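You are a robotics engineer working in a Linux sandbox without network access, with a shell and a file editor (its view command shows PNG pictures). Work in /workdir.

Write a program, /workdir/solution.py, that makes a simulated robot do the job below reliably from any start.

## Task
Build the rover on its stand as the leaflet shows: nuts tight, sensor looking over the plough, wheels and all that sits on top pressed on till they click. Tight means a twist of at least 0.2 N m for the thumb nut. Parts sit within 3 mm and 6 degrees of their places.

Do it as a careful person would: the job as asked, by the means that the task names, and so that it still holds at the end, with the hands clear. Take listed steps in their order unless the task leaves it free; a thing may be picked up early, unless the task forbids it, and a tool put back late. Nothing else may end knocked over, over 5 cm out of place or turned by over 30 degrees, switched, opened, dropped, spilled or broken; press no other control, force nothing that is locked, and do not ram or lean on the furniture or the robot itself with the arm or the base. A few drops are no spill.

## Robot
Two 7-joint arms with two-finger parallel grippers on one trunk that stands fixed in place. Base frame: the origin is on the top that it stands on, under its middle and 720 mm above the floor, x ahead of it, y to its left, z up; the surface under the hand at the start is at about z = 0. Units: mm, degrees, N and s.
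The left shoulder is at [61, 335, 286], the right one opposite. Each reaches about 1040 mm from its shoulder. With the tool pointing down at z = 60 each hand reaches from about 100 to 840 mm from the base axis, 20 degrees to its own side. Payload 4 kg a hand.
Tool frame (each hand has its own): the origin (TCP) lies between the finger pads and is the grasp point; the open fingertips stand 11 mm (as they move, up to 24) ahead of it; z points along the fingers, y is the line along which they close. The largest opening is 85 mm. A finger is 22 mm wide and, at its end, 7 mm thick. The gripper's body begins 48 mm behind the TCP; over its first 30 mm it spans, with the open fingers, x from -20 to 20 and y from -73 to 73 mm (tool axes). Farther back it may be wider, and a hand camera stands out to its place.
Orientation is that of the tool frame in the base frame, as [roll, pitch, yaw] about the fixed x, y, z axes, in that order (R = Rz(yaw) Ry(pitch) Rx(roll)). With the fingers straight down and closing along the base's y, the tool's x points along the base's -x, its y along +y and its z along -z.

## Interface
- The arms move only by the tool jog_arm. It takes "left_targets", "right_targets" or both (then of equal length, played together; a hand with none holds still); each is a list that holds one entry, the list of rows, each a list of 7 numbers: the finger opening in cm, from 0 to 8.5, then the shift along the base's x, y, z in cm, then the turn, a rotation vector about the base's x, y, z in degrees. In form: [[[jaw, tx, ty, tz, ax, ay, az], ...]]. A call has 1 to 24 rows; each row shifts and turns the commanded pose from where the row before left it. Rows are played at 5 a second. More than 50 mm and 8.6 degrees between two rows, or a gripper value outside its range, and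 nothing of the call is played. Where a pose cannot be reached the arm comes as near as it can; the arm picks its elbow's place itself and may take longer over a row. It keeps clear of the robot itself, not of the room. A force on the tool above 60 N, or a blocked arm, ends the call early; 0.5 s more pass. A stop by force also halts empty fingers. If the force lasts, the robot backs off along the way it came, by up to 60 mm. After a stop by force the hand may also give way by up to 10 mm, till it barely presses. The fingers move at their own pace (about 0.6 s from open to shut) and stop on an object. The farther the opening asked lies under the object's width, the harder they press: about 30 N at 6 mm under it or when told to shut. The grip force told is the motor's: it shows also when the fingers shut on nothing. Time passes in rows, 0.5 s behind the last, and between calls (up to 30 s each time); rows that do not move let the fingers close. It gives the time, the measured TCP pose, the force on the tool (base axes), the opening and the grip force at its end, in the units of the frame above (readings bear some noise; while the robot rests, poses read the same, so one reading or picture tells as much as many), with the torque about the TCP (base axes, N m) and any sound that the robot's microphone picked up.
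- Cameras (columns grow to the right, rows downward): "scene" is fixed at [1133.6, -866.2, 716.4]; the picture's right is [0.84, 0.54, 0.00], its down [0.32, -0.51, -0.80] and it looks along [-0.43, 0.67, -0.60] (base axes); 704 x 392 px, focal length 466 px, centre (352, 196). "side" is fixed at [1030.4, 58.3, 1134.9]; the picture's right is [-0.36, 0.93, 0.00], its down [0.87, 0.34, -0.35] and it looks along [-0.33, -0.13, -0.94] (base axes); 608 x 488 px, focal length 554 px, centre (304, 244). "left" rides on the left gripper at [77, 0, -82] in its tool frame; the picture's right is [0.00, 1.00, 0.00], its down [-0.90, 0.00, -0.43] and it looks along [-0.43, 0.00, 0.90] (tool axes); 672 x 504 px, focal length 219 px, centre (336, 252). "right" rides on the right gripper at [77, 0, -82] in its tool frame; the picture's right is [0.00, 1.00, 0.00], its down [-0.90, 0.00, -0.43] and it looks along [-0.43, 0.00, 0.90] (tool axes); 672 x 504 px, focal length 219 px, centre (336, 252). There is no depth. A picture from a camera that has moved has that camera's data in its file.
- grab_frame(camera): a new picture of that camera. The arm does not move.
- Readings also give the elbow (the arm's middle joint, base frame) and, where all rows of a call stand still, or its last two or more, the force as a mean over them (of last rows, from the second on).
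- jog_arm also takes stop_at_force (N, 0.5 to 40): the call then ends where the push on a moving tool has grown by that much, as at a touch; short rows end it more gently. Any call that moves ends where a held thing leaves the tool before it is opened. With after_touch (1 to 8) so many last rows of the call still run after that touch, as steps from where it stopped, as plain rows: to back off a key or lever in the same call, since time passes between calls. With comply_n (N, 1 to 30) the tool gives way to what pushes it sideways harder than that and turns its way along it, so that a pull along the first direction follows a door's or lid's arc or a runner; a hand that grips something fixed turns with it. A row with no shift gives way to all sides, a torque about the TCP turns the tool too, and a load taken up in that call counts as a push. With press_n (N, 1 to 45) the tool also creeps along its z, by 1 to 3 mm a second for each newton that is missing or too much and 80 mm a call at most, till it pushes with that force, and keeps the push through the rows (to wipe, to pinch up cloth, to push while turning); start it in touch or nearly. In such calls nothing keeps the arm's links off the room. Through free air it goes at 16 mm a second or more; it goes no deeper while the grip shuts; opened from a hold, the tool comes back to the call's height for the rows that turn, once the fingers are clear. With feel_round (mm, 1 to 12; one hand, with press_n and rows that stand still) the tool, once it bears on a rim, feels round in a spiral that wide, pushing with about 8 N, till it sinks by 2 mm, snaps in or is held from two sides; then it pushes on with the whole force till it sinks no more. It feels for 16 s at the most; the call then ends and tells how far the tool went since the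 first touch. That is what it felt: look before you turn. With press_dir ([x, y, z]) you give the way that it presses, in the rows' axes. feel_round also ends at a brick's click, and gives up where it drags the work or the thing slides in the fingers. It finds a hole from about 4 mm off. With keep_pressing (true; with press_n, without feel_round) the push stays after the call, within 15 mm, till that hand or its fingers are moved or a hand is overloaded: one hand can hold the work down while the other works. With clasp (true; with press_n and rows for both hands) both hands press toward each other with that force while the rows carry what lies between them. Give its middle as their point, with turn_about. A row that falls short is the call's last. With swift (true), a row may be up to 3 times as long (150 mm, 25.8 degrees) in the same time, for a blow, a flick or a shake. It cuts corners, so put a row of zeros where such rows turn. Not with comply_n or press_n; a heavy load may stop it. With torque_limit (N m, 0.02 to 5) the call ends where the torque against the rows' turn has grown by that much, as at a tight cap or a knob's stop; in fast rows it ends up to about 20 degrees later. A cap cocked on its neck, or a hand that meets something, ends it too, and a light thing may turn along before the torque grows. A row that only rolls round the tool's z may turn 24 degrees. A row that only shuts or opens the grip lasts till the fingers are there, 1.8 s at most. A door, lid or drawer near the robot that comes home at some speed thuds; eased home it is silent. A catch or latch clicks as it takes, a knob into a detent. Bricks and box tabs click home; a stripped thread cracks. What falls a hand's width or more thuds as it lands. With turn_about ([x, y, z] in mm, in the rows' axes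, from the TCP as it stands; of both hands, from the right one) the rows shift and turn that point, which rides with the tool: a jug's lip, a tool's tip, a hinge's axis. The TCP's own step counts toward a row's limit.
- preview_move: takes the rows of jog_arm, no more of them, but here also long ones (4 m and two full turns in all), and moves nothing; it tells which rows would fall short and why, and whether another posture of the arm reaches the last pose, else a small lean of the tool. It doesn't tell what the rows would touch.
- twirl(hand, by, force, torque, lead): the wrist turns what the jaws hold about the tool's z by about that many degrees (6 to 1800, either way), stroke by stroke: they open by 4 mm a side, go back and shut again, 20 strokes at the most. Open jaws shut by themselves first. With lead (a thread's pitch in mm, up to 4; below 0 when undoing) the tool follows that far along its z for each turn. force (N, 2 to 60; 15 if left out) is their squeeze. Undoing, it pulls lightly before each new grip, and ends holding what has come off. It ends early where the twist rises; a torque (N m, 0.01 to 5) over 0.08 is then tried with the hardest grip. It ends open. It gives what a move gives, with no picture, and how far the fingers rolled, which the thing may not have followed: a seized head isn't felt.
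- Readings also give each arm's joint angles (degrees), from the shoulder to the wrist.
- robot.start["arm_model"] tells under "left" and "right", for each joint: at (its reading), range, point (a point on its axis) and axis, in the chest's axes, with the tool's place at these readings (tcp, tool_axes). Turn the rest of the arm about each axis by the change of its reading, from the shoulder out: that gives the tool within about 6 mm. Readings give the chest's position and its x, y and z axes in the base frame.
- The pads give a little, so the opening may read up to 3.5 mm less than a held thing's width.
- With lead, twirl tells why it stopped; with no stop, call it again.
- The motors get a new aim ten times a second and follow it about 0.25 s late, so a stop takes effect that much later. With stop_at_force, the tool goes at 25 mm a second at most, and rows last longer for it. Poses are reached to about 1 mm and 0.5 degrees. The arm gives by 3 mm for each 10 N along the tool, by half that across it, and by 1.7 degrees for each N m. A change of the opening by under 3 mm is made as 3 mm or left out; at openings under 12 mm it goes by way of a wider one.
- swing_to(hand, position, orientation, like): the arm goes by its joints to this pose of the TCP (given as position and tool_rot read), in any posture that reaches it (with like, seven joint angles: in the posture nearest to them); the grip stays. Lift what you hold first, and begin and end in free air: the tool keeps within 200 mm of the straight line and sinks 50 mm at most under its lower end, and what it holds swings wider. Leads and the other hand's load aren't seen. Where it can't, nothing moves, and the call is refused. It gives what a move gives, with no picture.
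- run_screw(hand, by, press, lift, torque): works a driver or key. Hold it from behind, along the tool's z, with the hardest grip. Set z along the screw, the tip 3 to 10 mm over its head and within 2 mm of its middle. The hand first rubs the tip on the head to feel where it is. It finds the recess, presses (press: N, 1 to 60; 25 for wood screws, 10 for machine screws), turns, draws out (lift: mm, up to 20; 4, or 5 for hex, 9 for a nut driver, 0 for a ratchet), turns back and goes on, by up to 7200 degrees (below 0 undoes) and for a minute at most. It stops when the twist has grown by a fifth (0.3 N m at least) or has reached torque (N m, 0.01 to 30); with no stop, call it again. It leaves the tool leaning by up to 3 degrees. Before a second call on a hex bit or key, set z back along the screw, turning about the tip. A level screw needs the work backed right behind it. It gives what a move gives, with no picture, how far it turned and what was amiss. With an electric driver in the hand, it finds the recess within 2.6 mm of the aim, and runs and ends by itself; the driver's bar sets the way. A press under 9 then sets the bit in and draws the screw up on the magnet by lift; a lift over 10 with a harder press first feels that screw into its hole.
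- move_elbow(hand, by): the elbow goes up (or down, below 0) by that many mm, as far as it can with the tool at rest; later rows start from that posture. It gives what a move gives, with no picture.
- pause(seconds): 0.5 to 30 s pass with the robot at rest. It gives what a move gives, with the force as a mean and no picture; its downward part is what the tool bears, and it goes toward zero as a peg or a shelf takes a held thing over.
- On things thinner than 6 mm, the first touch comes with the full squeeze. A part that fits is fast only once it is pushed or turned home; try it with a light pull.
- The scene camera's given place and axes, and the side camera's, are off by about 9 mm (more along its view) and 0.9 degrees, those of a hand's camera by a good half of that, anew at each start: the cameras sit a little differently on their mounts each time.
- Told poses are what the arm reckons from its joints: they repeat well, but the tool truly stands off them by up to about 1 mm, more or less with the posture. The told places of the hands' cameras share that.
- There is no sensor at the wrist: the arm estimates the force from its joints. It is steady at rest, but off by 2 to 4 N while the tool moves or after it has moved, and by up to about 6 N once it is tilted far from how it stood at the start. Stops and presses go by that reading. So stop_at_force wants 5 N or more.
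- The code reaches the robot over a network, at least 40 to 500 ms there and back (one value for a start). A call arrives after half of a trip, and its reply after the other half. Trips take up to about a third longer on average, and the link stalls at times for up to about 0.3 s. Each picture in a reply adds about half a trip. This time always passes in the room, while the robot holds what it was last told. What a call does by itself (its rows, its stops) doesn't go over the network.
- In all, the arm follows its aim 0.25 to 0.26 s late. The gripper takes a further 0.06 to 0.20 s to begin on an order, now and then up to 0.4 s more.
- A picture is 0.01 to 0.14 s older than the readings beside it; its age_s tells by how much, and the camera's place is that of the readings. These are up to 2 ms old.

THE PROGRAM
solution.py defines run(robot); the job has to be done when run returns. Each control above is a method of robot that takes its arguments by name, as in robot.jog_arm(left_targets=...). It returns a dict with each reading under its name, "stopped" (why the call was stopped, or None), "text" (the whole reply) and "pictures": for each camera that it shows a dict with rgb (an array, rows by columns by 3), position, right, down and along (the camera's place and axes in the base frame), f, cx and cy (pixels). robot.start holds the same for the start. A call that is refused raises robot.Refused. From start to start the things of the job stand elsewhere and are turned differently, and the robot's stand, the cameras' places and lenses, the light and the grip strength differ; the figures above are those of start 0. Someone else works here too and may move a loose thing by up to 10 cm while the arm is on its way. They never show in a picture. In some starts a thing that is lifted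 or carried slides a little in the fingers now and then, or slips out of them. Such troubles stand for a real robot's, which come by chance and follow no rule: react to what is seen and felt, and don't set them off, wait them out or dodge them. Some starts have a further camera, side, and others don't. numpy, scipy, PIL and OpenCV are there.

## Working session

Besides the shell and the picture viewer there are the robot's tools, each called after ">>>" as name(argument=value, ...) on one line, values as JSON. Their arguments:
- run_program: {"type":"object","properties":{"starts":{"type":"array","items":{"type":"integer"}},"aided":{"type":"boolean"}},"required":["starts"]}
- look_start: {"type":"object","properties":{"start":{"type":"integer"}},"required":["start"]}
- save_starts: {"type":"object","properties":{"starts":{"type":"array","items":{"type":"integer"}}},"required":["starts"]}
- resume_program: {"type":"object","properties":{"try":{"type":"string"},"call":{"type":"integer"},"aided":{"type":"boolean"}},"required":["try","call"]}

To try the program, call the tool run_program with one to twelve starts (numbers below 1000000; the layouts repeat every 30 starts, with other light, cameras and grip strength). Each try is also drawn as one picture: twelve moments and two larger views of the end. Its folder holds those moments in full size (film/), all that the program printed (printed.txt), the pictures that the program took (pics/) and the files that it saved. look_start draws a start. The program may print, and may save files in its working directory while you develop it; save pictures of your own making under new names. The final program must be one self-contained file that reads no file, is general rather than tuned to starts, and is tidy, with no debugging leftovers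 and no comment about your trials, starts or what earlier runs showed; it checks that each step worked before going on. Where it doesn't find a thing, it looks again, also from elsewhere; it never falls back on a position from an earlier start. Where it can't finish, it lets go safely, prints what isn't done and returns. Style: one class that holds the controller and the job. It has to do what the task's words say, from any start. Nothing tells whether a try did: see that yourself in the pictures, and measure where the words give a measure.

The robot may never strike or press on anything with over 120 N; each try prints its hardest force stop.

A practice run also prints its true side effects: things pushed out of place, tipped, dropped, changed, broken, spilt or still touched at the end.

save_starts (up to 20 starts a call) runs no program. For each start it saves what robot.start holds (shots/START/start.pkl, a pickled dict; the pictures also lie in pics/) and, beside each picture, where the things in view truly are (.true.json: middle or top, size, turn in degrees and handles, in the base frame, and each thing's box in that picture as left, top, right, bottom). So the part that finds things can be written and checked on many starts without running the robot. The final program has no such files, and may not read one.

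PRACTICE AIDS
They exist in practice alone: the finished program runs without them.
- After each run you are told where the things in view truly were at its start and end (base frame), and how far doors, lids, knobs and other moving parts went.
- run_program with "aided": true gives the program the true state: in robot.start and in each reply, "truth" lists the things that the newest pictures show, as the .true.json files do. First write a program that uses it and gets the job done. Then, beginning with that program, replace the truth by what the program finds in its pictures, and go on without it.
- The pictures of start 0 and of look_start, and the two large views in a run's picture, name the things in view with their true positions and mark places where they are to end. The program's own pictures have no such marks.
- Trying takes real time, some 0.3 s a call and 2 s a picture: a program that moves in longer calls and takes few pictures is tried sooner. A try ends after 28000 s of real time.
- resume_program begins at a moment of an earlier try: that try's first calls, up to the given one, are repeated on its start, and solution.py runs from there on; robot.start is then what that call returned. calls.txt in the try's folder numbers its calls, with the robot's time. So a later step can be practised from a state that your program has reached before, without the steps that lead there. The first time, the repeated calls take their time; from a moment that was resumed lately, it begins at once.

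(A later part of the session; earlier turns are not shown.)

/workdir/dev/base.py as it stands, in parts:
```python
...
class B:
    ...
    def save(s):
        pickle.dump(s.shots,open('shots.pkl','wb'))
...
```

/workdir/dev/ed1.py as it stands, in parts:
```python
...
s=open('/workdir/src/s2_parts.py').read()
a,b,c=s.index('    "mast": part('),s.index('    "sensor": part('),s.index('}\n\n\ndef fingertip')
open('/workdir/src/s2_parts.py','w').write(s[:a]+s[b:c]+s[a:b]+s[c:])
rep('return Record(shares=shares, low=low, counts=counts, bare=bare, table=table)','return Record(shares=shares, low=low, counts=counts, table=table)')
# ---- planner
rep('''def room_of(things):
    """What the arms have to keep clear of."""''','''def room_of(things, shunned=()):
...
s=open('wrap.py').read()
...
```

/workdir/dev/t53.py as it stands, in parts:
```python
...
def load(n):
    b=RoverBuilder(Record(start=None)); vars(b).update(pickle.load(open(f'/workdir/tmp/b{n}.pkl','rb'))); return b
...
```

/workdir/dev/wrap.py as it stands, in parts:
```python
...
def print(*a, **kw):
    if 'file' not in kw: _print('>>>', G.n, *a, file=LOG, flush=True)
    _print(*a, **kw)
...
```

View /workdir/tmp/a.jpg

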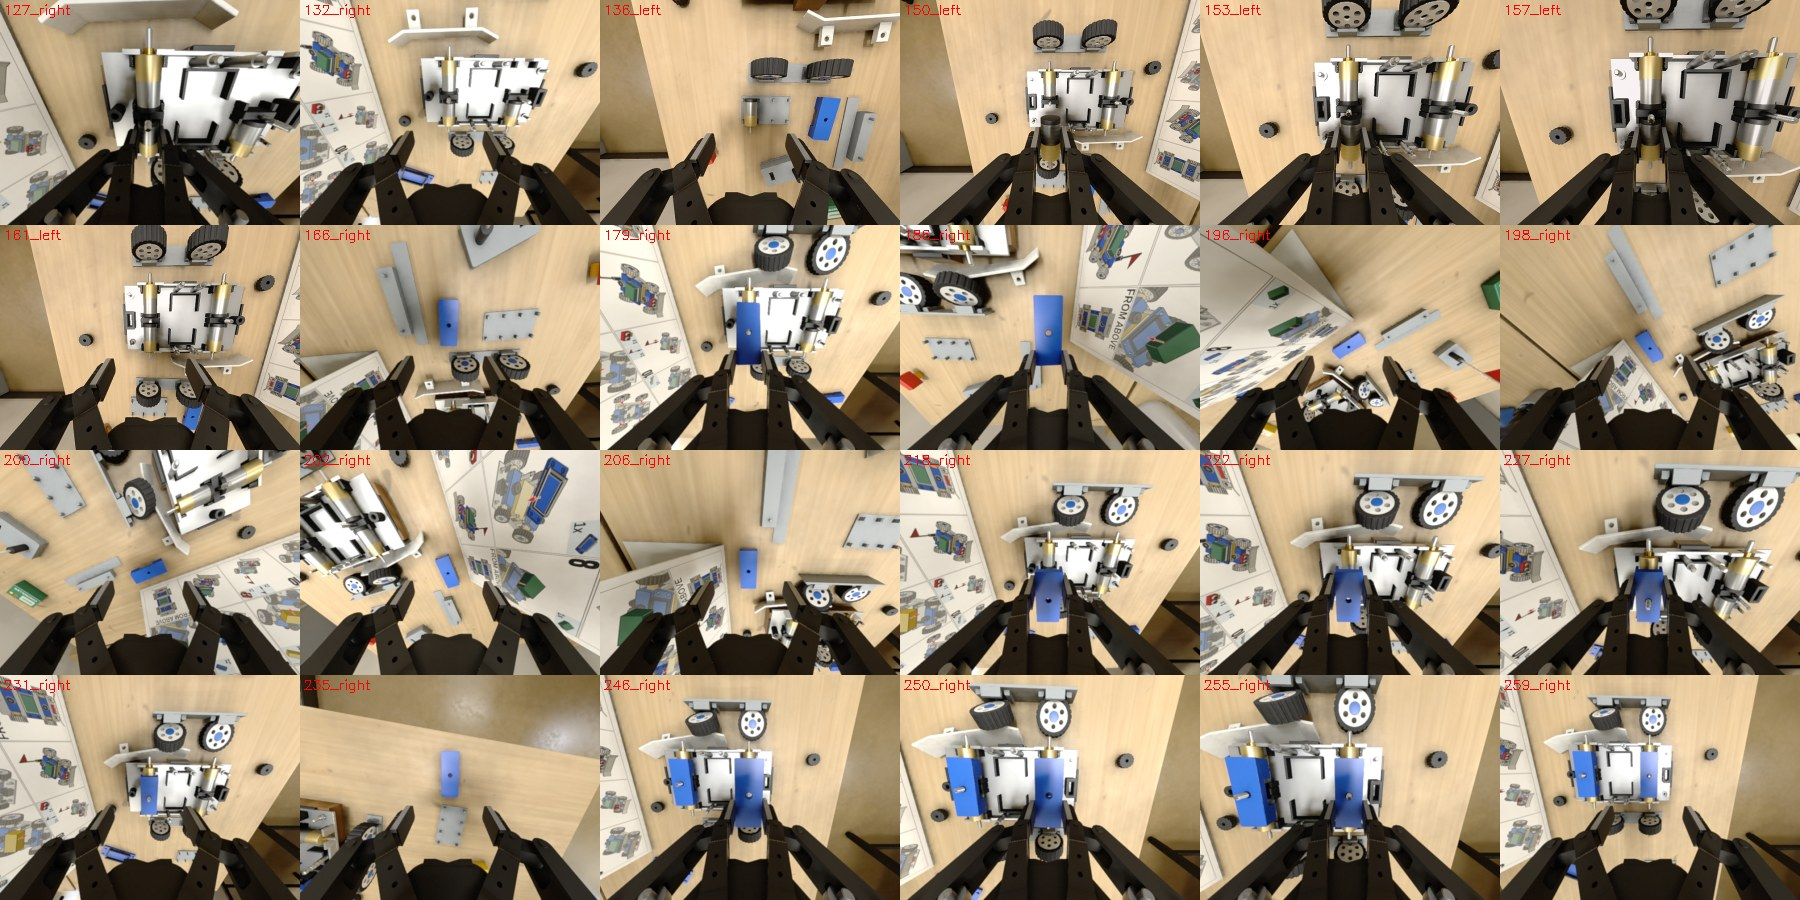

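```bash
cd /workdir && python -c "
from PIL import Image
import json
o=Image.new('RGB',(1344,1008))
for k,n in enumerate(['166_right','179_right','186_right','218_right']):
    o.paste(Image.open('runs/048_start127/pics/%s.png'%n).convert('RGB'),((k%2)*672,(k//2)*504))
    p=json.load(open('runs/048_start127/pics/%s.json'%n)); print(n,{a:[round(x,2) for x in p[a]] for a in ('position','right','down','along')})
o.save('tmp/a.jpg',quality=90)
"; grep -n "def " src/s4* src/s5* src/s6* | cut -c1-150; ls src
```

```text
166_right {'position': [546.4, 162.4, 185.7], 'right': [0.99, -0.11, -0.01], 'down': [-0.1, -0.9, 0.43], 'along': [-0.05, -0.42, -0.9]}
179_right {'position': [530.0, -93.9, 220.3], 'right': [1.0, 0.0, 0.0], 'down': [0.0, -0.9, 0.43], 'along': [0.0, -0.43, -0.9]}
186_right {'position': [423.5, -40.2, 202.1], 'right': [-1.0, -0.01, 0.0], 'down': [-0.01, 0.9, 0.43], 'along': [-0.01, 0.43, -0.9]}
218_right {'position': [529.4, -50.2, 220.7], 'right': [1.0, 0.0, 0.0], 'down': [0.0, -0.9, 0.43], 'along': [0.0, -0.43, -0.9]}
src/s4_search.py:1:def ramp(value, zero, one):
src/s4_search.py:5:def tints_of(view):
src/s4_search.py:26:def colour_space(views, middle, reach):
src/s4_search.py:56:def probes_of(shape, chance):
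src/s4_search.py:70:def likely_poses(shape, space, frames, count):
src/s4_search.py:97:def colour_match(shape, frame, views):
src/s4_search.py:110:def middle_of(thing):
src/s4_search.py:114:def lowest(shape, frame):
src/s4_search.py:118:def resting(shape, attitude, lift=0):
src/s4_search.py:122:def overlap(thing, other):
src/s4_search.py:131:def nearest_views(views, point, count=4):
src/s4_search.py:136:def cap_shown(frame, views):
src/s4_search.py:147:def sighting(kind, frame, views, freedom, **options):
src/s4_search.py:158:def reverse_of(thing, views, margin=0.03):
src/s4_search.py:167:def best_of(sightings):
src/s4_search.py:171:def levelled(frame):
src/s4_search.py:178:def twist_between(kind, one, other):
src/s4_search.py:185:def tilts_from_rests(kind, frame):
src/s4_search.py:191:def nearest_rest(thing):
src/s4_search.py:196:def attitudes(kind):
src/s4_search.py:207:def clashes(thing, others):
src/s4_search.py:211:def likeliest(sightings, known):
src/s4_search.py:220:def search(kind, groups, space, views, known, count=1, freedom=(5, 5, 1, 2, 2, 9)):
src/s4_search.py:222:    def near(things, reach):
src/s4_search.py:252:def cells_of(space, points):
src/s4_search.py:257:def carry_by_each(frames, points):
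src/s4_search.py:261:def colour_merits(probes, space, frames):
src/s4_search.py:271:def relief_of(space, things):
src/s4_search.py:282:def tumbled_poses(kind, space, relief, count):
src/s4_search.py:313:def search_tumbled(kind, space, relief, views, known):
src/s4_search.py:315:    def same(one, other):
src/s4_search.py:318:    def sightings(frames, shift):
src/s4_search.py:341:def mount_error(shape, frame, views):
src/s4_search.py:343:    def placed(x):
src/s4_search.py:346:    def mounted(view, x):
src/s4_search.py:349:    def errors(x):
src/s4_search.py:366:def find_chassis(views):
src/s4_search.py:373:def find_leaflet(views, chassis):
src/s5_plan.py:10:def pointing_down(at, yaw):
src/s5_plan.py:14:def shoulder_of(hand):
src/s5_plan.py:18:def parking(hand):
src/s5_plan.py:22:def senses_of(hand):
src/s5_plan.py:27:def wrist_of(hand, tool):
src/s5_plan.py:32:def lean_of(tool):
src/s5_plan.py:36:def upright(tool, share=1):
src/s5_plan.py:41:def joints_for(hand, tool):
src/s5_plan.py:59:def arm_of(hand, joints):
src/s5_plan.py:68:def room_of(things, shunned=()):
src/s5_plan.py:77:def gap_to(shape, points, reach=40):
src/s5_plan.py:82:def swept(points, direction, lengths):
src/s5_plan.py:86:def arm_margins(room, hand, points):
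src/s5_plan.py:93:def reach_for(room, hand, tool):
src/s5_plan.py:106:def fingers_for(room, tool, width, away):
src/s5_plan.py:108:    def gap_of(opening, shift, points):
src/s5_plan.py:126:def first_of(choices):
src/s5_plan.py:130:def cheapest(choices):
src/s5_plan.py:134:def access(room, hand, tool, width, away=UP):
src/s5_plan.py:146:def tilted(frame, tilt, width, bite):
src/s5_plan.py:154:def grips_for(thing):
src/s5_plan.py:179:def suits(room, thing, grip):
src/s5_plan.py:188:def plan_move(room, thing, goal, fair_lean=16, limit=DEAREST):
src/s5_plan.py:209:def grippable(room, thing, limit=DEAREST):
src/s5_plan.py:213:def ways_into(kind, rank):
src/s5_plan.py:218:def places_at(spot, room, kind, attitude):
src/s5_plan.py:226:def touches(thing, way):
src/s5_plan.py:247:def plan_drag(room, thing):
src/s5_plan.py:274:def crowds(other, kind, frames, margin):
src/s6_job.py:15:    def __init__(self, robot):
src/s6_job.py:26:    def call(self, control, **arguments):
src/s6_job.py:36:    def reading(self, name, hand=None):
src/s6_job.py:39:    def tool(self, hand=None):
src/s6_job.py:43:    def play(self, step, count, **options):
src/s6_job.py:51:    def jog(self, goal, pace=30, **options):
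src/s6_job.py:58:    def move(self, goal, **options):
src/s6_job.py:63:    def feel_to(self, goal):
src/s6_job.py:67:    def ease(self, goal):
src/s6_job.py:71:    def settle(self, goal):
src/s6_job.py:77:    def open_to(self, opening, shift=0):
src/s6_job.py:81:    def things(self, but=()):
src/s6_job.py:85:    def raised(self, tool, height):
src/s6_job.py:92:    def margins(self, room, joints):
src/s6_job.py:102:    def route_to(self, goal):
src/s6_job.py:123:    def swing(self, route):
src/s6_job.py:138:    def travel(self, goal):
src/s6_job.py:149:    def use(self, hand):
src/s6_job.py:155:    def park(self):
src/s6_job.py:162:    def look(self):
src/s6_job.py:166:    def look_from(self, spots):
src/s6_job.py:182:    def survey(self, middle, rise):
src/s6_job.py:192:    def take_stock(self):
src/s6_job.py:231:    def missing(self, kind):
src/s6_job.py:234:    def screens(self, *but):
src/s6_job.py:238:    def spot(self, kind, frame, views, *but):
src/s6_job.py:244:    def review(self, views, middle, reach, trusted):
src/s6_job.py:273:    def look_around(self, point, height):
src/s6_job.py:282:    def recover_missing(self, kind):
src/s6_job.py:296:    def measure_load(self, view):
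src/s6_job.py:302:        def near(frame, freedom, **options):
src/s6_job.py:305:        def doubted(seen):
src/s6_job.py:320:    def measure_seat(self, goal):
src/s6_job.py:329:    def is_seated(self, thing, views):
src/s6_job.py:345:    def note_built(self, things):
src/s6_job.py:351:    def confirm(self, thing, views):
src/s6_job.py:361:    def approach(self, plan):
src/s6_job.py:384:    def clear_rack(self, held):
src/s6_job.py:397:    def grip(self, plan):
src/s6_job.py:410:    def lift(self):
src/s6_job.py:416:    def drag(self, plan):
src/s6_job.py:434:    def tool_for(self, frame):
src/s6_job.py:438:    def let_go(self, fingers):
src/s6_job.py:443:    def shortfall(self, way):
src/s6_job.py:448:    def feed_in(self, way, beyond):
src/s6_job.py:463:    def push_home(self, way, idle):
src/s6_job.py:488:    def line_up(self, plan, way):
src/s6_job.py:499:    def press_in_place(self, plan, way):
src/s6_job.py:515:    def insert(self, plan, way):
src/s6_job.py:549:    def tighten(self, seat):
src/s6_job.py:560:    def mount(self, plan):
src/s6_job.py:580:    def set_down(self, goal, fingers):
src/s6_job.py:593:    def set_down_here(self):
src/s6_job.py:602:    def free_seats(self, kind):
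src/s6_job.py:605:    def passage(self, kind, seat):
src/s6_job.py:611:    def in_the_way(self, thing, seat):
src/s6_job.py:617:    def room(self, *but):
src/s6_job.py:620:    def plan_mount(self, thing, room, limit=DEAREST):
src/s6_job.py:638:    def free_spots(self, thing):
src/s6_job.py:655:    def plan_chain(self, thing, attitudes, spot, room, limit):
src/s6_job.py:670:    def plan_relay(self, thing, *attitudes, limit=DEAREST):
src/s6_job.py:680:    def plan_aside(self, thing):
src/s6_job.py:686:    def early_moves(self, plan):
src/s6_job.py:698:    def helpful_moves(self, thing):
src/s6_job.py:720:    def next_move(self, kind):
src/s6_job.py:738:    def carry_out(self, plan):
src/s6_job.py:752:    def put_away(self):
src/s6_job.py:769:    def complete(self, kind):
src/s6_job.py:786:    def inspect(self):
src/s6_job.py:795:    def stand_clear(self):
src/s6_job.py:805:    def build(self):
src/s6_job.py:815:    def run(self):
src/s6_job.py:825:def run(robot):
s1_geometry.py
s2_parts.py
s3_vision.py
s4_search.py
s5_plan.py
s6_job.py
```

View /workdir/tmp/a.jpg

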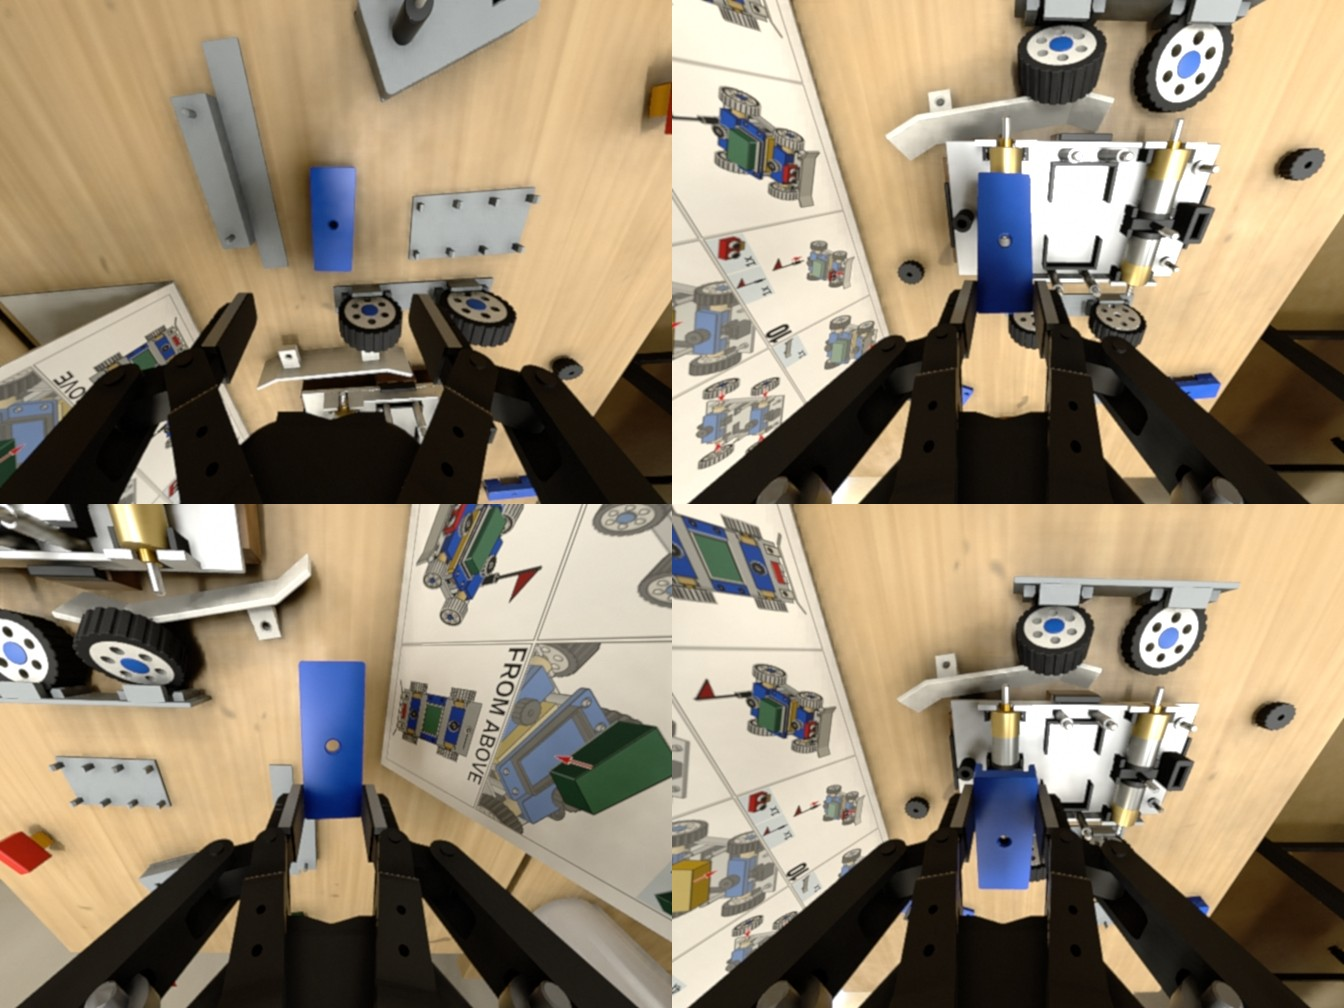

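```bash
cd /workdir && sed -n 1,165p src/s6_job.py
```

```text
# --------------------------------------------------------------------------------------- job

# Where a hand looks from: x, y outward from the chassis, z and yaw.
SURVEY = [(470, 380, 230, 20), (560, 170, 240, 50), (660, 20, 220, 90), (740, 170, 220, 135),
          (640, 340, 240, 170), (480, 400, 230, 110)]
EASIEST_FIRST = ("battery", "deck", "controller", "clamp", "wheel", "mast", "sensor", "motor",
                 "nut", "plough")
SPARE_MOVES, FIRM, BERTH = 14, 33, 127
MOUNTED = "mounted"


class RoverBuilder:
    """The controller and the job. A step that goes wrong raises RuntimeError."""

    def __init__(self, robot):
        self.robot, self.state = robot, robot.start
        self.hand, self.opening = "right", WIDE
        self.mounts = {hand: np.eye(4) for hand in HANDS}
        self.chassis = self.load = None
        self.fixtures, self.loose, self.built, self.shunned = [], [], [], []
        self.rover = SHAPES["chassis"]
        self.clicked = False

    # ---- moving

    def call(self, control, **arguments):
        """Runs a control, notes a click or the loss of the load, and gives why it stopped."""
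        self.state = getattr(self.robot, control)(**arguments)
        self.clicked |= any(sound in str(self.state.get("heard")) for sound in ("snap", "click"))
        if self.load and self.reading("width") < 0.4 * self.load.width:
            lost, self.load = self.load, None
            lost.thing.pose, lost.thing.lost = self.tool() @ lost.frame, True
            raise RuntimeError(f"the {lost.thing.kind} slipped out of the fingers")
        return self.state["stopped"]

    def reading(self, name, hand=None):
        return np.array(self.state[f"{hand or self.hand}_{name}"], float)

    def tool(self, hand=None):
        roll, pitch, yaw = self.reading("tool_rot", hand)
        return pose(self.reading("position", hand), z=yaw, y=pitch, x=roll)

    def play(self, step, count, **options):
        row = [self.opening / 10, *map(float, step)]
        for done in range(0, count, 24):
            rows = {f"{self.hand}_targets": [[row] * min(24, count - done)]}
            if self.call("jog_arm", **rows, **options):
                break
        return self.state["stopped"]

    def jog(self, goal, pace=30, **options):
        """Moves the tool in a straight line, by so many mm a row; gives why it stopped early."""
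        tool = self.tool()
        shift, turn = goal[:3, 3] - tool[:3, 3], turn_of(goal @ inv(tool))
        count = int(max(norm(shift) / pace, norm(turn) / 5)) + 1
        return self.play(np.r_[shift / 10, turn] / count, count, **options)

    def move(self, goal, **options):
        stopped = self.jog(goal, **options)
        if stopped:
            raise RuntimeError(stopped)

    def feel_to(self, goal):
        """Moves slowly, and gives whether something is in the way; one touch may be misread."""
        return self.jog(goal, pace=4.5, stop_at_force=9) and self.jog(goal, pace=3, stop_at_force=9)

    def ease(self, goal):
        if self.feel_to(goal):
            raise RuntimeError(f"the {self.hand} hand felt something in its way")

    def settle(self, goal):
        for _ in range(3):
            error = inv(self.tool()) @ goal
            if norm(error[:3, 3]) > 0.25 or norm(turn_of(error)) > 0.4:
                self.move(goal, pace=10)

    def open_to(self, opening, shift=0):
        self.opening = float(min(opening, WIDE))
        self.play(np.r_[self.tool()[:3, 1] * shift / 10, 0, 0, 0], 1)

    def things(self, but=()):
        every = ([self.chassis] if self.chassis else []) + self.fixtures + self.built + self.loose
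        return [t for t in every if not t.lost and all(t is not other for other in but)]

    def raised(self, tool, height):
        """A tool pose lifted to a height at least, and drawn in as far as the arm needs."""
        tool = shifted(tool, max(0, height - tool[2, 3]) * UP)
        wrist = wrist_of(self.hand, tool)
        excess = norm(wrist[:2]) - np.sqrt(723 ** 2 - wrist[2] ** 2)
        return shifted(tool, -max(excess, 0) * unit(wrist * [1, 1, 0]))

    def margins(self, room, joints):
        """By how much hand and load, and then the arm, clear everything in a posture."""
        points, tool = arm_of(self.hand, joints)
        bodies = [(gripper(round(float(self.reading("width")))), tool)]
        if self.load:
            bodies.append((SHAPES[self.load.thing.kind], tool @ self.load.frame))
        gap = min(min(gap_to(shape, carry(inv(frame), room.cloud), 25) - 20,
                      lowest(shape, frame) - 75) for shape, frame in bodies)
        return np.r_[gap, arm_margins(room, self.hand, points)]

    def route_to(self, goal):
        """The lowest swing to a pose that clears everything, or all but does; else None."""
        room, routes = room_of(self.things([self.load and self.load.thing])), []
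        idle = OTHER[self.hand]
        room.arms[idle] = arm_of(idle, self.reading("joint angles", idle))[0]
        now, usual = self.reading("joint angles"), joints_for(self.hand, self.tool())
        granted = np.r_[0, np.minimum(self.margins(room, now)[1:], 0)]
        for height in (0, 120, 150, 180, 220, 270, 330, 400):
            ends = [self.raised(frame, height) for frame in (self.tool(), goal)]
            first, last = (joints_for(self.hand, frame) for frame in ends)
            if last is None:
                continue
            steady = first is not None and usual is not None and max(abs(first - usual)) < 60
            first = now + first - usual if steady else now
            path = np.linspace(first, last, int(max(abs(last - first)) / 3) + 2)
            margin = np.min([self.margins(room, joints) - granted for joints in path])
            routes.append(Record(ends=ends, path=path, cost=round(-margin)))
            if margin >= 0:
                break
        return cheapest(route for route in routes if route.cost < 15)

    def swing(self, route):
        """Rises and swings along a route; where the swing is refused, the tool traces it."""
        start, goal = route.ends
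        if norm(start - self.tool()) > 1:
            self.move(start)
        angles = Rotation.from_matrix(goal[:3, :3]).as_euler("xyz", degrees=True)
        try:
            self.call("swing_to", hand=self.hand, position=goal[:3, 3].tolist(),
                      orientation=angles.tolist(), like=route.path[-1].tolist())
        except self.robot.Refused:
            for joints in route.path[::-5][::-1]:
                self.move(arm_of(self.hand, joints)[1])
        if norm((goal - self.tool()) * [100, 100, 100, 1]) > 15:
            raise RuntimeError(f"the {self.hand} arm fell short in its swing")

    def travel(self, goal):
        """Brings the hand to a pose, or above it as far as the things on the way demand."""
        route = self.route_to(goal)
        if not route:
            self.jog(upright(self.raised(self.tool(), 300), 0.3))
            self.jog(self.raised(upright(self.tool()), 300))
            route = self.route_to(goal)
        if not route:
            raise RuntimeError(f"the {self.hand} hand can't get there")
        self.swing(route)

    def use(self, hand):
        """Goes on with this hand, once the other is out of its way."""
        if hand != self.hand:
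            self.park()
            self.hand = hand

    def park(self):
        self.travel(parking(self.hand))
        if self.opening < WIDE:
            self.open_to(WIDE)

    # ---- looking

    def look(self):
        picture = self.robot.grab_frame(camera=self.hand)["pictures"][self.hand]
        return view_of(picture, self.mounts[self.hand], self.tool(), float(self.reading("width")))
```

```bash
cd /workdir && sed -n 290,602p src/s6_job.py
```

```text
                hints = [middle_of(t) * [1, 1, 0] for t in self.loose if t.lost and t.kind == kind]
                for hint in [h for h in hints if all(norm(h - v) > 60 for v in visited)][-1:]:
                    visited.append(hint)
                    self.review(self.look_around(hint, 140), hint, (150, 150), 70)
        self.loose = [t for t in self.loose if not t.lost or t.kind != kind]

    def measure_load(self, view):
        """Finds how the load sits in the fingers: as before, as picked, slid or swung round.

        One picture tells little of depth, so the more a pose differs from the last, the better
        it has to match; least of all does a load slide upward.
        """
        def near(frame, freedom, **options):
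            return sighting(load.thing.kind, tool @ frame, [view], freedom, axes=tool, **options)

        def doubted(seen):
            rise = (middle_of(seen) - middle_of(kept))[2]
            turn = norm(turn_of(seen.pose @ inv(kept.pose)))
            return altered(seen, match=seen.match - 0.07 - max(3 * rise, -rise) / 100 - turn / 250)

        load, tool = self.load, self.tool()
        tilt = min(2, (SHAPES[load.thing.kind].radius / 40) ** 2)
        kept, picked = (near(f, (4, 1, 0.7, 0.7, tilt, 0.7)) for f in (load.frame, load.picked))
        moved = [near(load.frame, (9, 1, 9, 1, 14, 1), reaches=(16, 6, 2.5, 2, 1.5))]
        if best_of([kept, picked] + moved).match < FAIR:
            moved += [near(pose(y=angle) @ load.frame, (4, 1, 4, 1, 8, 1))
                      for angle in (-30, -15, 15, 30)]
        seen = best_of([kept, altered(picked, match=picked.match - 0.04), *map(doubted, moved)])
        load.frame, load.thing.pose = inv(tool) @ seen.pose, seen.pose

    def measure_seat(self, goal):
        """Where a pose on the chassis lies for this hand, by one picture of load and rover."""
        view = self.look()
        self.measure_load(altered(view, screens=[self.chassis] + self.built))
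        frame, share = fit(self.rover, self.chassis.pose, [without(view, [self.load.thing], 2)],
                           (3, 3, 2, 0.5, 0.5, 1.2), (7, 2.5, 2, 1.5))
        self.load.goal = frame @ inv(self.chassis.pose) @ goal if share > DOUBTFUL else goal
        return self.load.goal

    def is_seated(self, thing, views):
        """Whether the views show a mounted part in its seat; a fast one can't be a little off."""
        if not views:
            return False
        frame, _ = fit(self.rover, self.chassis.pose, views, (4, 4, 3, 1.5, 1, 1.5))
        change = frame @ inv(self.chassis.pose)
        screens = [altered(t, pose=change @ t.pose) for t in self.screens(thing)]
        views = [altered(view, screens=screens) for view in views]
        wanted = altered(thing, pose=change @ thing.pose)
        needed, scope = (DOUBTFUL, 2.5) if PARTS[thing.kind].fast else (FAIR, 1)
        seen = sighting(thing.kind, wanted.pose, views, (2, 2, 2, 3, 3, 3),
                        reaches=(4, 2.5, 2, 1.5))
        return (seen.match > needed and not reverse_of(seen, views)
                and twist_between(thing.kind, seen.pose, wanted.pose) < 6 * scope
                and norm(middle_of(seen) - middle_of(wanted)) < 3 * scope)

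    def note_built(self, things):
        self.built = things
        self.rover = shape_of(SHAPES["chassis"].prisms + [
            altered(p, corners=carry(inv(self.chassis.pose) @ thing.pose, p.corners))
            for thing in things for p in SHAPES[thing.kind].prisms], 8)

    def confirm(self, thing, views):
        """Checks a mounted part, in doubt from all sides; one that is amiss counts as lost."""
        if not (self.is_seated(thing, views)
                or self.is_seated(thing, self.look_around(middle_of(thing), 190))):
            self.note_built([t for t in self.built if t is not thing])
            self.loose.append(altered(thing, lost=True))
            raise RuntimeError(f"the {thing.kind} doesn't sit in its place")

    # ---- handling

    def approach(self, plan):
        """Looks at a part from close by and brings the fingers over it; gives the tool's aim."""
        thing = plan.thing
        self.use(plan.hand)
        hover = thing.pose @ plan.grip.aim @ pose(-HOVER * UP)
        self.travel(hover)
        self.opening = WIDE
        self.move(hover)
        view = altered(self.look(), screens=self.screens(thing))
        seen = sighting(thing.kind, thing.pose, [view], (4, 4, 0.3, 0.5, 0.5, 5))
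        thing.lost = True
        unmoved = thing.studied and norm(middle_of(seen) - middle_of(thing)) < 3
        clear = (seen.match > (FAIR if thing.studied else SURE)
                 or seen.edges > (FAIR if unmoved else CERTAIN))
        if (not clear or twist_between(thing.kind, seen.pose, thing.pose) > 30
                or not thing.studied and reverse_of(seen, [view])):
            raise RuntimeError(f"the {thing.kind} isn't where it was")
        thing.pose = levelled(seen.pose)
        aim = thing.pose @ plan.grip.aim @ pose((0, plan.take.shift, 0))
        self.opening = float(plan.take.opening)
        self.move(aim @ pose(-(HOVER - 10) * UP))
        return aim

    def clear_rack(self, held):
        """Slides a wheel rack aside by its gripped wheel if wheels would scrape over it."""
        near = [t for t in self.fixtures + self.loose
                if "wheel" in t.kind and norm((t.pose - held.pose)[:2, 3]) < 105]
        own = [t for t in near if t.kind == f"{held.kind} rack" and overlap(held, t)]
        if any(crowds(rack, held.kind, self.passage(held.kind, seat), 2)
               for rack, seat in product(own, self.free_seats(held.kind))):
            across = carry(inv(self.chassis.pose), held.pose[:3, 3])[1]
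            shift = self.chassis.pose[:3, 1] * np.sign(across) * max(0, BERTH - abs(across))
            self.ease(shifted(self.tool(), shift + UP))
            for thing in near:
                thing.pose = shifted(thing.pose, shift)

    def grip(self, plan):
        thing, aim = plan.thing, self.approach(plan)
        self.ease(aim)
        self.settle(aim)
        self.open_to(0, -plan.take.shift)
        self.play(np.zeros(6), 1)
        width = float(self.reading("width"))
        if abs(width - plan.grip.width) > 3:
            self.open_to(max(width + 8, plan.take.opening))
            raise RuntimeError(f"the fingers missed the {thing.kind}")
        thing.lost, held = False, inv(plan.grip.frame)
        self.load = Record(thing=thing, frame=held, picked=held, width=width, homes=[])

    def lift(self):
        self.clear_rack(self.load.thing)
        self.load.homes.append(self.load.thing.pose)
        self.move(shifted(self.tool(), 25 * UP), pace=8)
        self.move(shifted(self.tool(), (HOVER - 25) * UP))

    def drag(self, plan):
        """Slides a part over the table with the fingertips, and looks whether it came along."""
        thing, shift = plan.thing, (plan.goal - plan.thing.pose)[:3, 3]
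        aim = self.approach(plan)
        if plan.rakes:
            self.ease(aim)
            self.feel_to(shifted(aim, shift))
        else:
            self.ease(aim @ pose(-7 * UP))
            self.jog(aim @ pose(3 * UP), pace=2, stop_at_force=5)
            self.jog(shifted(self.tool(), shift), pace=4, press_n=7, press_dir=(-UP).tolist())
        thing.pose = plan.goal
        self.move(self.tool() @ pose(-HOVER * UP), pace=15)
        self.recover_missing(thing.kind)
        if all(norm(middle_of(t) - middle_of(thing)) > norm(shift) / 2
               for t in self.loose if t.kind == thing.kind):
            raise RuntimeError(f"the {thing.kind} didn't slide along")

    def tool_for(self, frame):
        """The tool pose that puts the load at a pose."""
        return frame @ inv(self.load.frame)

    def let_go(self, fingers):
        self.load = None
        self.open_to(fingers.opening, fingers.shift)
        self.move(self.tool() @ pose(-HOVER * UP), pace=15)

    def shortfall(self, way):
        """How much farther the load has to go along the way into its seat."""
        gap = (self.load.goal - self.tool() @ self.load.frame)[:3, 3]
        return gap @ way - PARTS[self.load.thing.kind].slack

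    def feed_in(self, way, beyond):
        """Moves the load so far beyond its seat, or till it touches; gives the idle force.

        A snug part that catches on the rim is tried again, ever farther to either side.
        """
        traits = PARTS[self.load.thing.kind]
        for aside in sorted(range(-5, 6), key=abs) if traits.snug else [0]:
            aim = self.load.goal @ pose((0, 0.7 * aside, 0))
            self.settle(self.tool_for(shifted(aim, -(traits.entry + 5) * way)))
            idle = self.reading("force")
            self.jog(self.tool_for(shifted(aim, beyond * way)), pace=1.5, stop_at_force=6)
            if self.shortfall(way) < 5:
                break
        return idle

    def push_home(self, way, idle):
        """Squares the load and pushes it on, ever harder, till it clicks; then takes the push off.

        The arm bends aside under a push, so each step also undoes the drift and the side force.
        A load that doesn't click under a firm push is rocked a little.
        """
        off = (self.tool() @ self.load.frame - self.load.goal)[:3, 3]
        square = self.tool_for(shifted(self.load.goal, off))
        if norm(turn_of(square @ inv(self.tool()))) > 1:
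            self.move(square)
        start, sent = self.tool(), np.zeros(6)
        for _ in range(16):
            tool, force = self.tool(), self.reading("force") - idle
            if self.clicked or -force @ way > FIRM or self.shortfall(way) < -5:
                break
            aside = (start - tool)[:3, 3] + 0.15 * force
            step = np.r_[(aside + (2.5 - aside @ way) * way) / 10, turn_of(start @ inv(tool))]
            self.play(step, 1)
            sent += step
        forward = self.chassis.pose[:3, 0]
        for axis in (forward, np.cross(forward, way)):
            for angle, count in () if self.clicked else ((0.8, 2), (-0.8, 4), (0.8, 2)):
                self.play(np.r_[0, 0, 0, angle * axis], count)
        self.play((np.r_[(self.tool() - start)[:3, 3] / 10, 0, 0, 0] - sent) / 5, 5)

    def line_up(self, plan, way):
        """Brings the load before its seat and measures both there."""
        tool = self.tool_for(self.measure_seat(plan.goal))
        twist, room = norm(turn_of(self.load.frame @ plan.grip.frame)), self.room(plan.thing)
        if twist > 45 or twist > 5 and not access(room, self.hand, tool, plan.grip.width):
            raise RuntimeError(f"the {plan.thing.kind} sits badly in the fingers")
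        entry = shifted(tool, -(PARTS[plan.thing.kind].entry + 5) * way)
        self.move(shifted(entry, max(0, min(40, self.tool()[2, 3] - entry[2, 3])) * UP))
        self.ease(entry)
        self.measure_seat(plan.goal)

    def press_in_place(self, plan, way):
        """Whether a part that was gripped in its seat is home, or goes home, as it stands.

        Lifting one that is fast already would take the rover along.
        """
        traits, self.clicked = PARTS[plan.thing.kind], False
        gap = (plan.goal - plan.thing.pose)[:3, 3]
        inside = norm(np.cross(gap, way)) < 2.5 and abs(gap @ way) < traits.entry
        straight = not plan.askew and twist_between(plan.thing.kind, plan.thing.pose, plan.goal) < 5
        if not (traits.fast and inside and straight):
            return False
        self.load.goal = shifted(plan.thing.pose, gap)
        if traits.clicks:
            self.push_home(way, self.reading("force"))
        return self.clicked or self.shortfall(way) < 2

    def insert(self, plan, way):
        """Brings the load into its seat and presses it home; gives whether it is home.

        If not, it has at least gone in so far that it stays there. A part that swivels is only
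        stood there when it is askew or the hand leans.
        """
        traits, self.clicked = PARTS[plan.thing.kind], False
        ahead = -(traits.entry + 5) * way
        self.lift()
        self.travel(self.tool_for(shifted(plan.goal, ahead + 40 * UP)))
        for attempt in range(3):
            self.line_up(plan, way)
            loosely = traits.swivels and (plan.askew or lean_of(self.tool()) > 20)
            beyond, enough = (-6, 8) if loosely else (2, 3 if traits.clicks else 1.5)
            idle = self.feed_in(way, beyond)
            if not self.clicked and (attempt or self.shortfall(way) > enough):
                self.play(np.zeros(6), 6, press_n=12, press_dir=way.tolist(), feel_round=3)
            entered = self.shortfall(way) < 0.7 * traits.entry
            if traits.clicks and entered and not self.clicked and not loosely:
                self.push_home(way, idle)
            if traits.clicks and self.clicked:
                return True
            error = norm((self.measure_seat(plan.goal) - self.load.thing.pose)[:3, 3])
            if not traits.clicks and self.shortfall(way) < 2.5:
                return True
            stays = traits.clicks and way[2] < -0.9 and error < 0.7 * traits.entry
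            if stays and (attempt or loosely):
                return self.clicked
            self.jog(shifted(self.tool(), -2 * way), pace=1)
            if traits.clicks and self.clicked:
                return True
            self.move(shifted(self.tool(), ahead), pace=8)
        raise RuntimeError(f"the {plan.thing.kind} doesn't go into its seat")

    def tighten(self, seat):
        """Runs the nut down its stud till the twist shows that it is tight."""
        above = seat + (fingertip(28) + 7) * UP
        for _ in range(6):
            self.open_to(38)
            self.settle(shifted(upright(self.tool()), above - self.tool()[:3, 3]))
            stopped = self.call("twirl", hand=self.hand, by=720, force=20, torque=0.35, lead=1)
            if "torque asked" in str(stopped):
                return
        raise RuntimeError("the nut doesn't get tight")

    def mount(self, plan):
        """Seats the load, lets go of it and checks it."""
        thing = plan.thing
        way = (self.chassis.pose @ plan.seat)[:3, :3] @ PARTS[thing.kind].way
        home = self.press_in_place(plan, way) or self.insert(plan, way) and not plan.askew
        goal, thing.pose = self.load.goal, self.tool() @ self.load.frame
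        self.load, thing.lost = None, True
        if not home:
            self.let_go(plan.put)
            thing.lost = False
            raise RuntimeError(f"the {thing.kind} needs another grip to be pressed home")
        if thing.kind == "nut":
            self.tighten(goal[:3, 3])
        self.loose = [t for t in self.loose if t is not thing]
        mounted = altered(thing, pose=plan.goal, seat=plan.seat, lost=False)
        self.note_built(self.built + [mounted])
        self.let_go(plan.put)
        self.open_to(WIDE)
        self.confirm(mounted, [self.look()])

    def set_down(self, goal, fingers):
        """Puts the load down; one that touches a little early is let go there, as lost."""
        thing = self.load.thing
        self.travel(self.tool_for(shifted(goal, HOVER * UP)))
        self.measure_load(self.look())
        early = any(self.feel_to(self.tool_for(shifted(goal, up * UP))) for up in (25, 6))
        if (self.tool() - self.tool_for(goal))[2, 3] > 45:
            raise RuntimeError(f"something is in the way of the {thing.kind}")
        if not early:
            self.jog(self.tool_for(shifted(goal, -2 * UP)), pace=2, stop_at_force=5)
        thing.pose, thing.lost = goal, early or min(tilts_from_rests(thing.kind, goal)) > 3
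        self.let_go(fingers)

    def set_down_here(self):
        """Lowers the load till it touches, and lets go."""
        load = self.load
        self.feel_to(shifted(self.tool(), -self.tool()[2, 3] * UP))
        load.thing.pose, load.thing.lost = self.tool() @ load.frame, True
        self.let_go(Record(opening=load.width + 12, shift=0))

    # ---- choosing

    def free_seats(self, kind):
```

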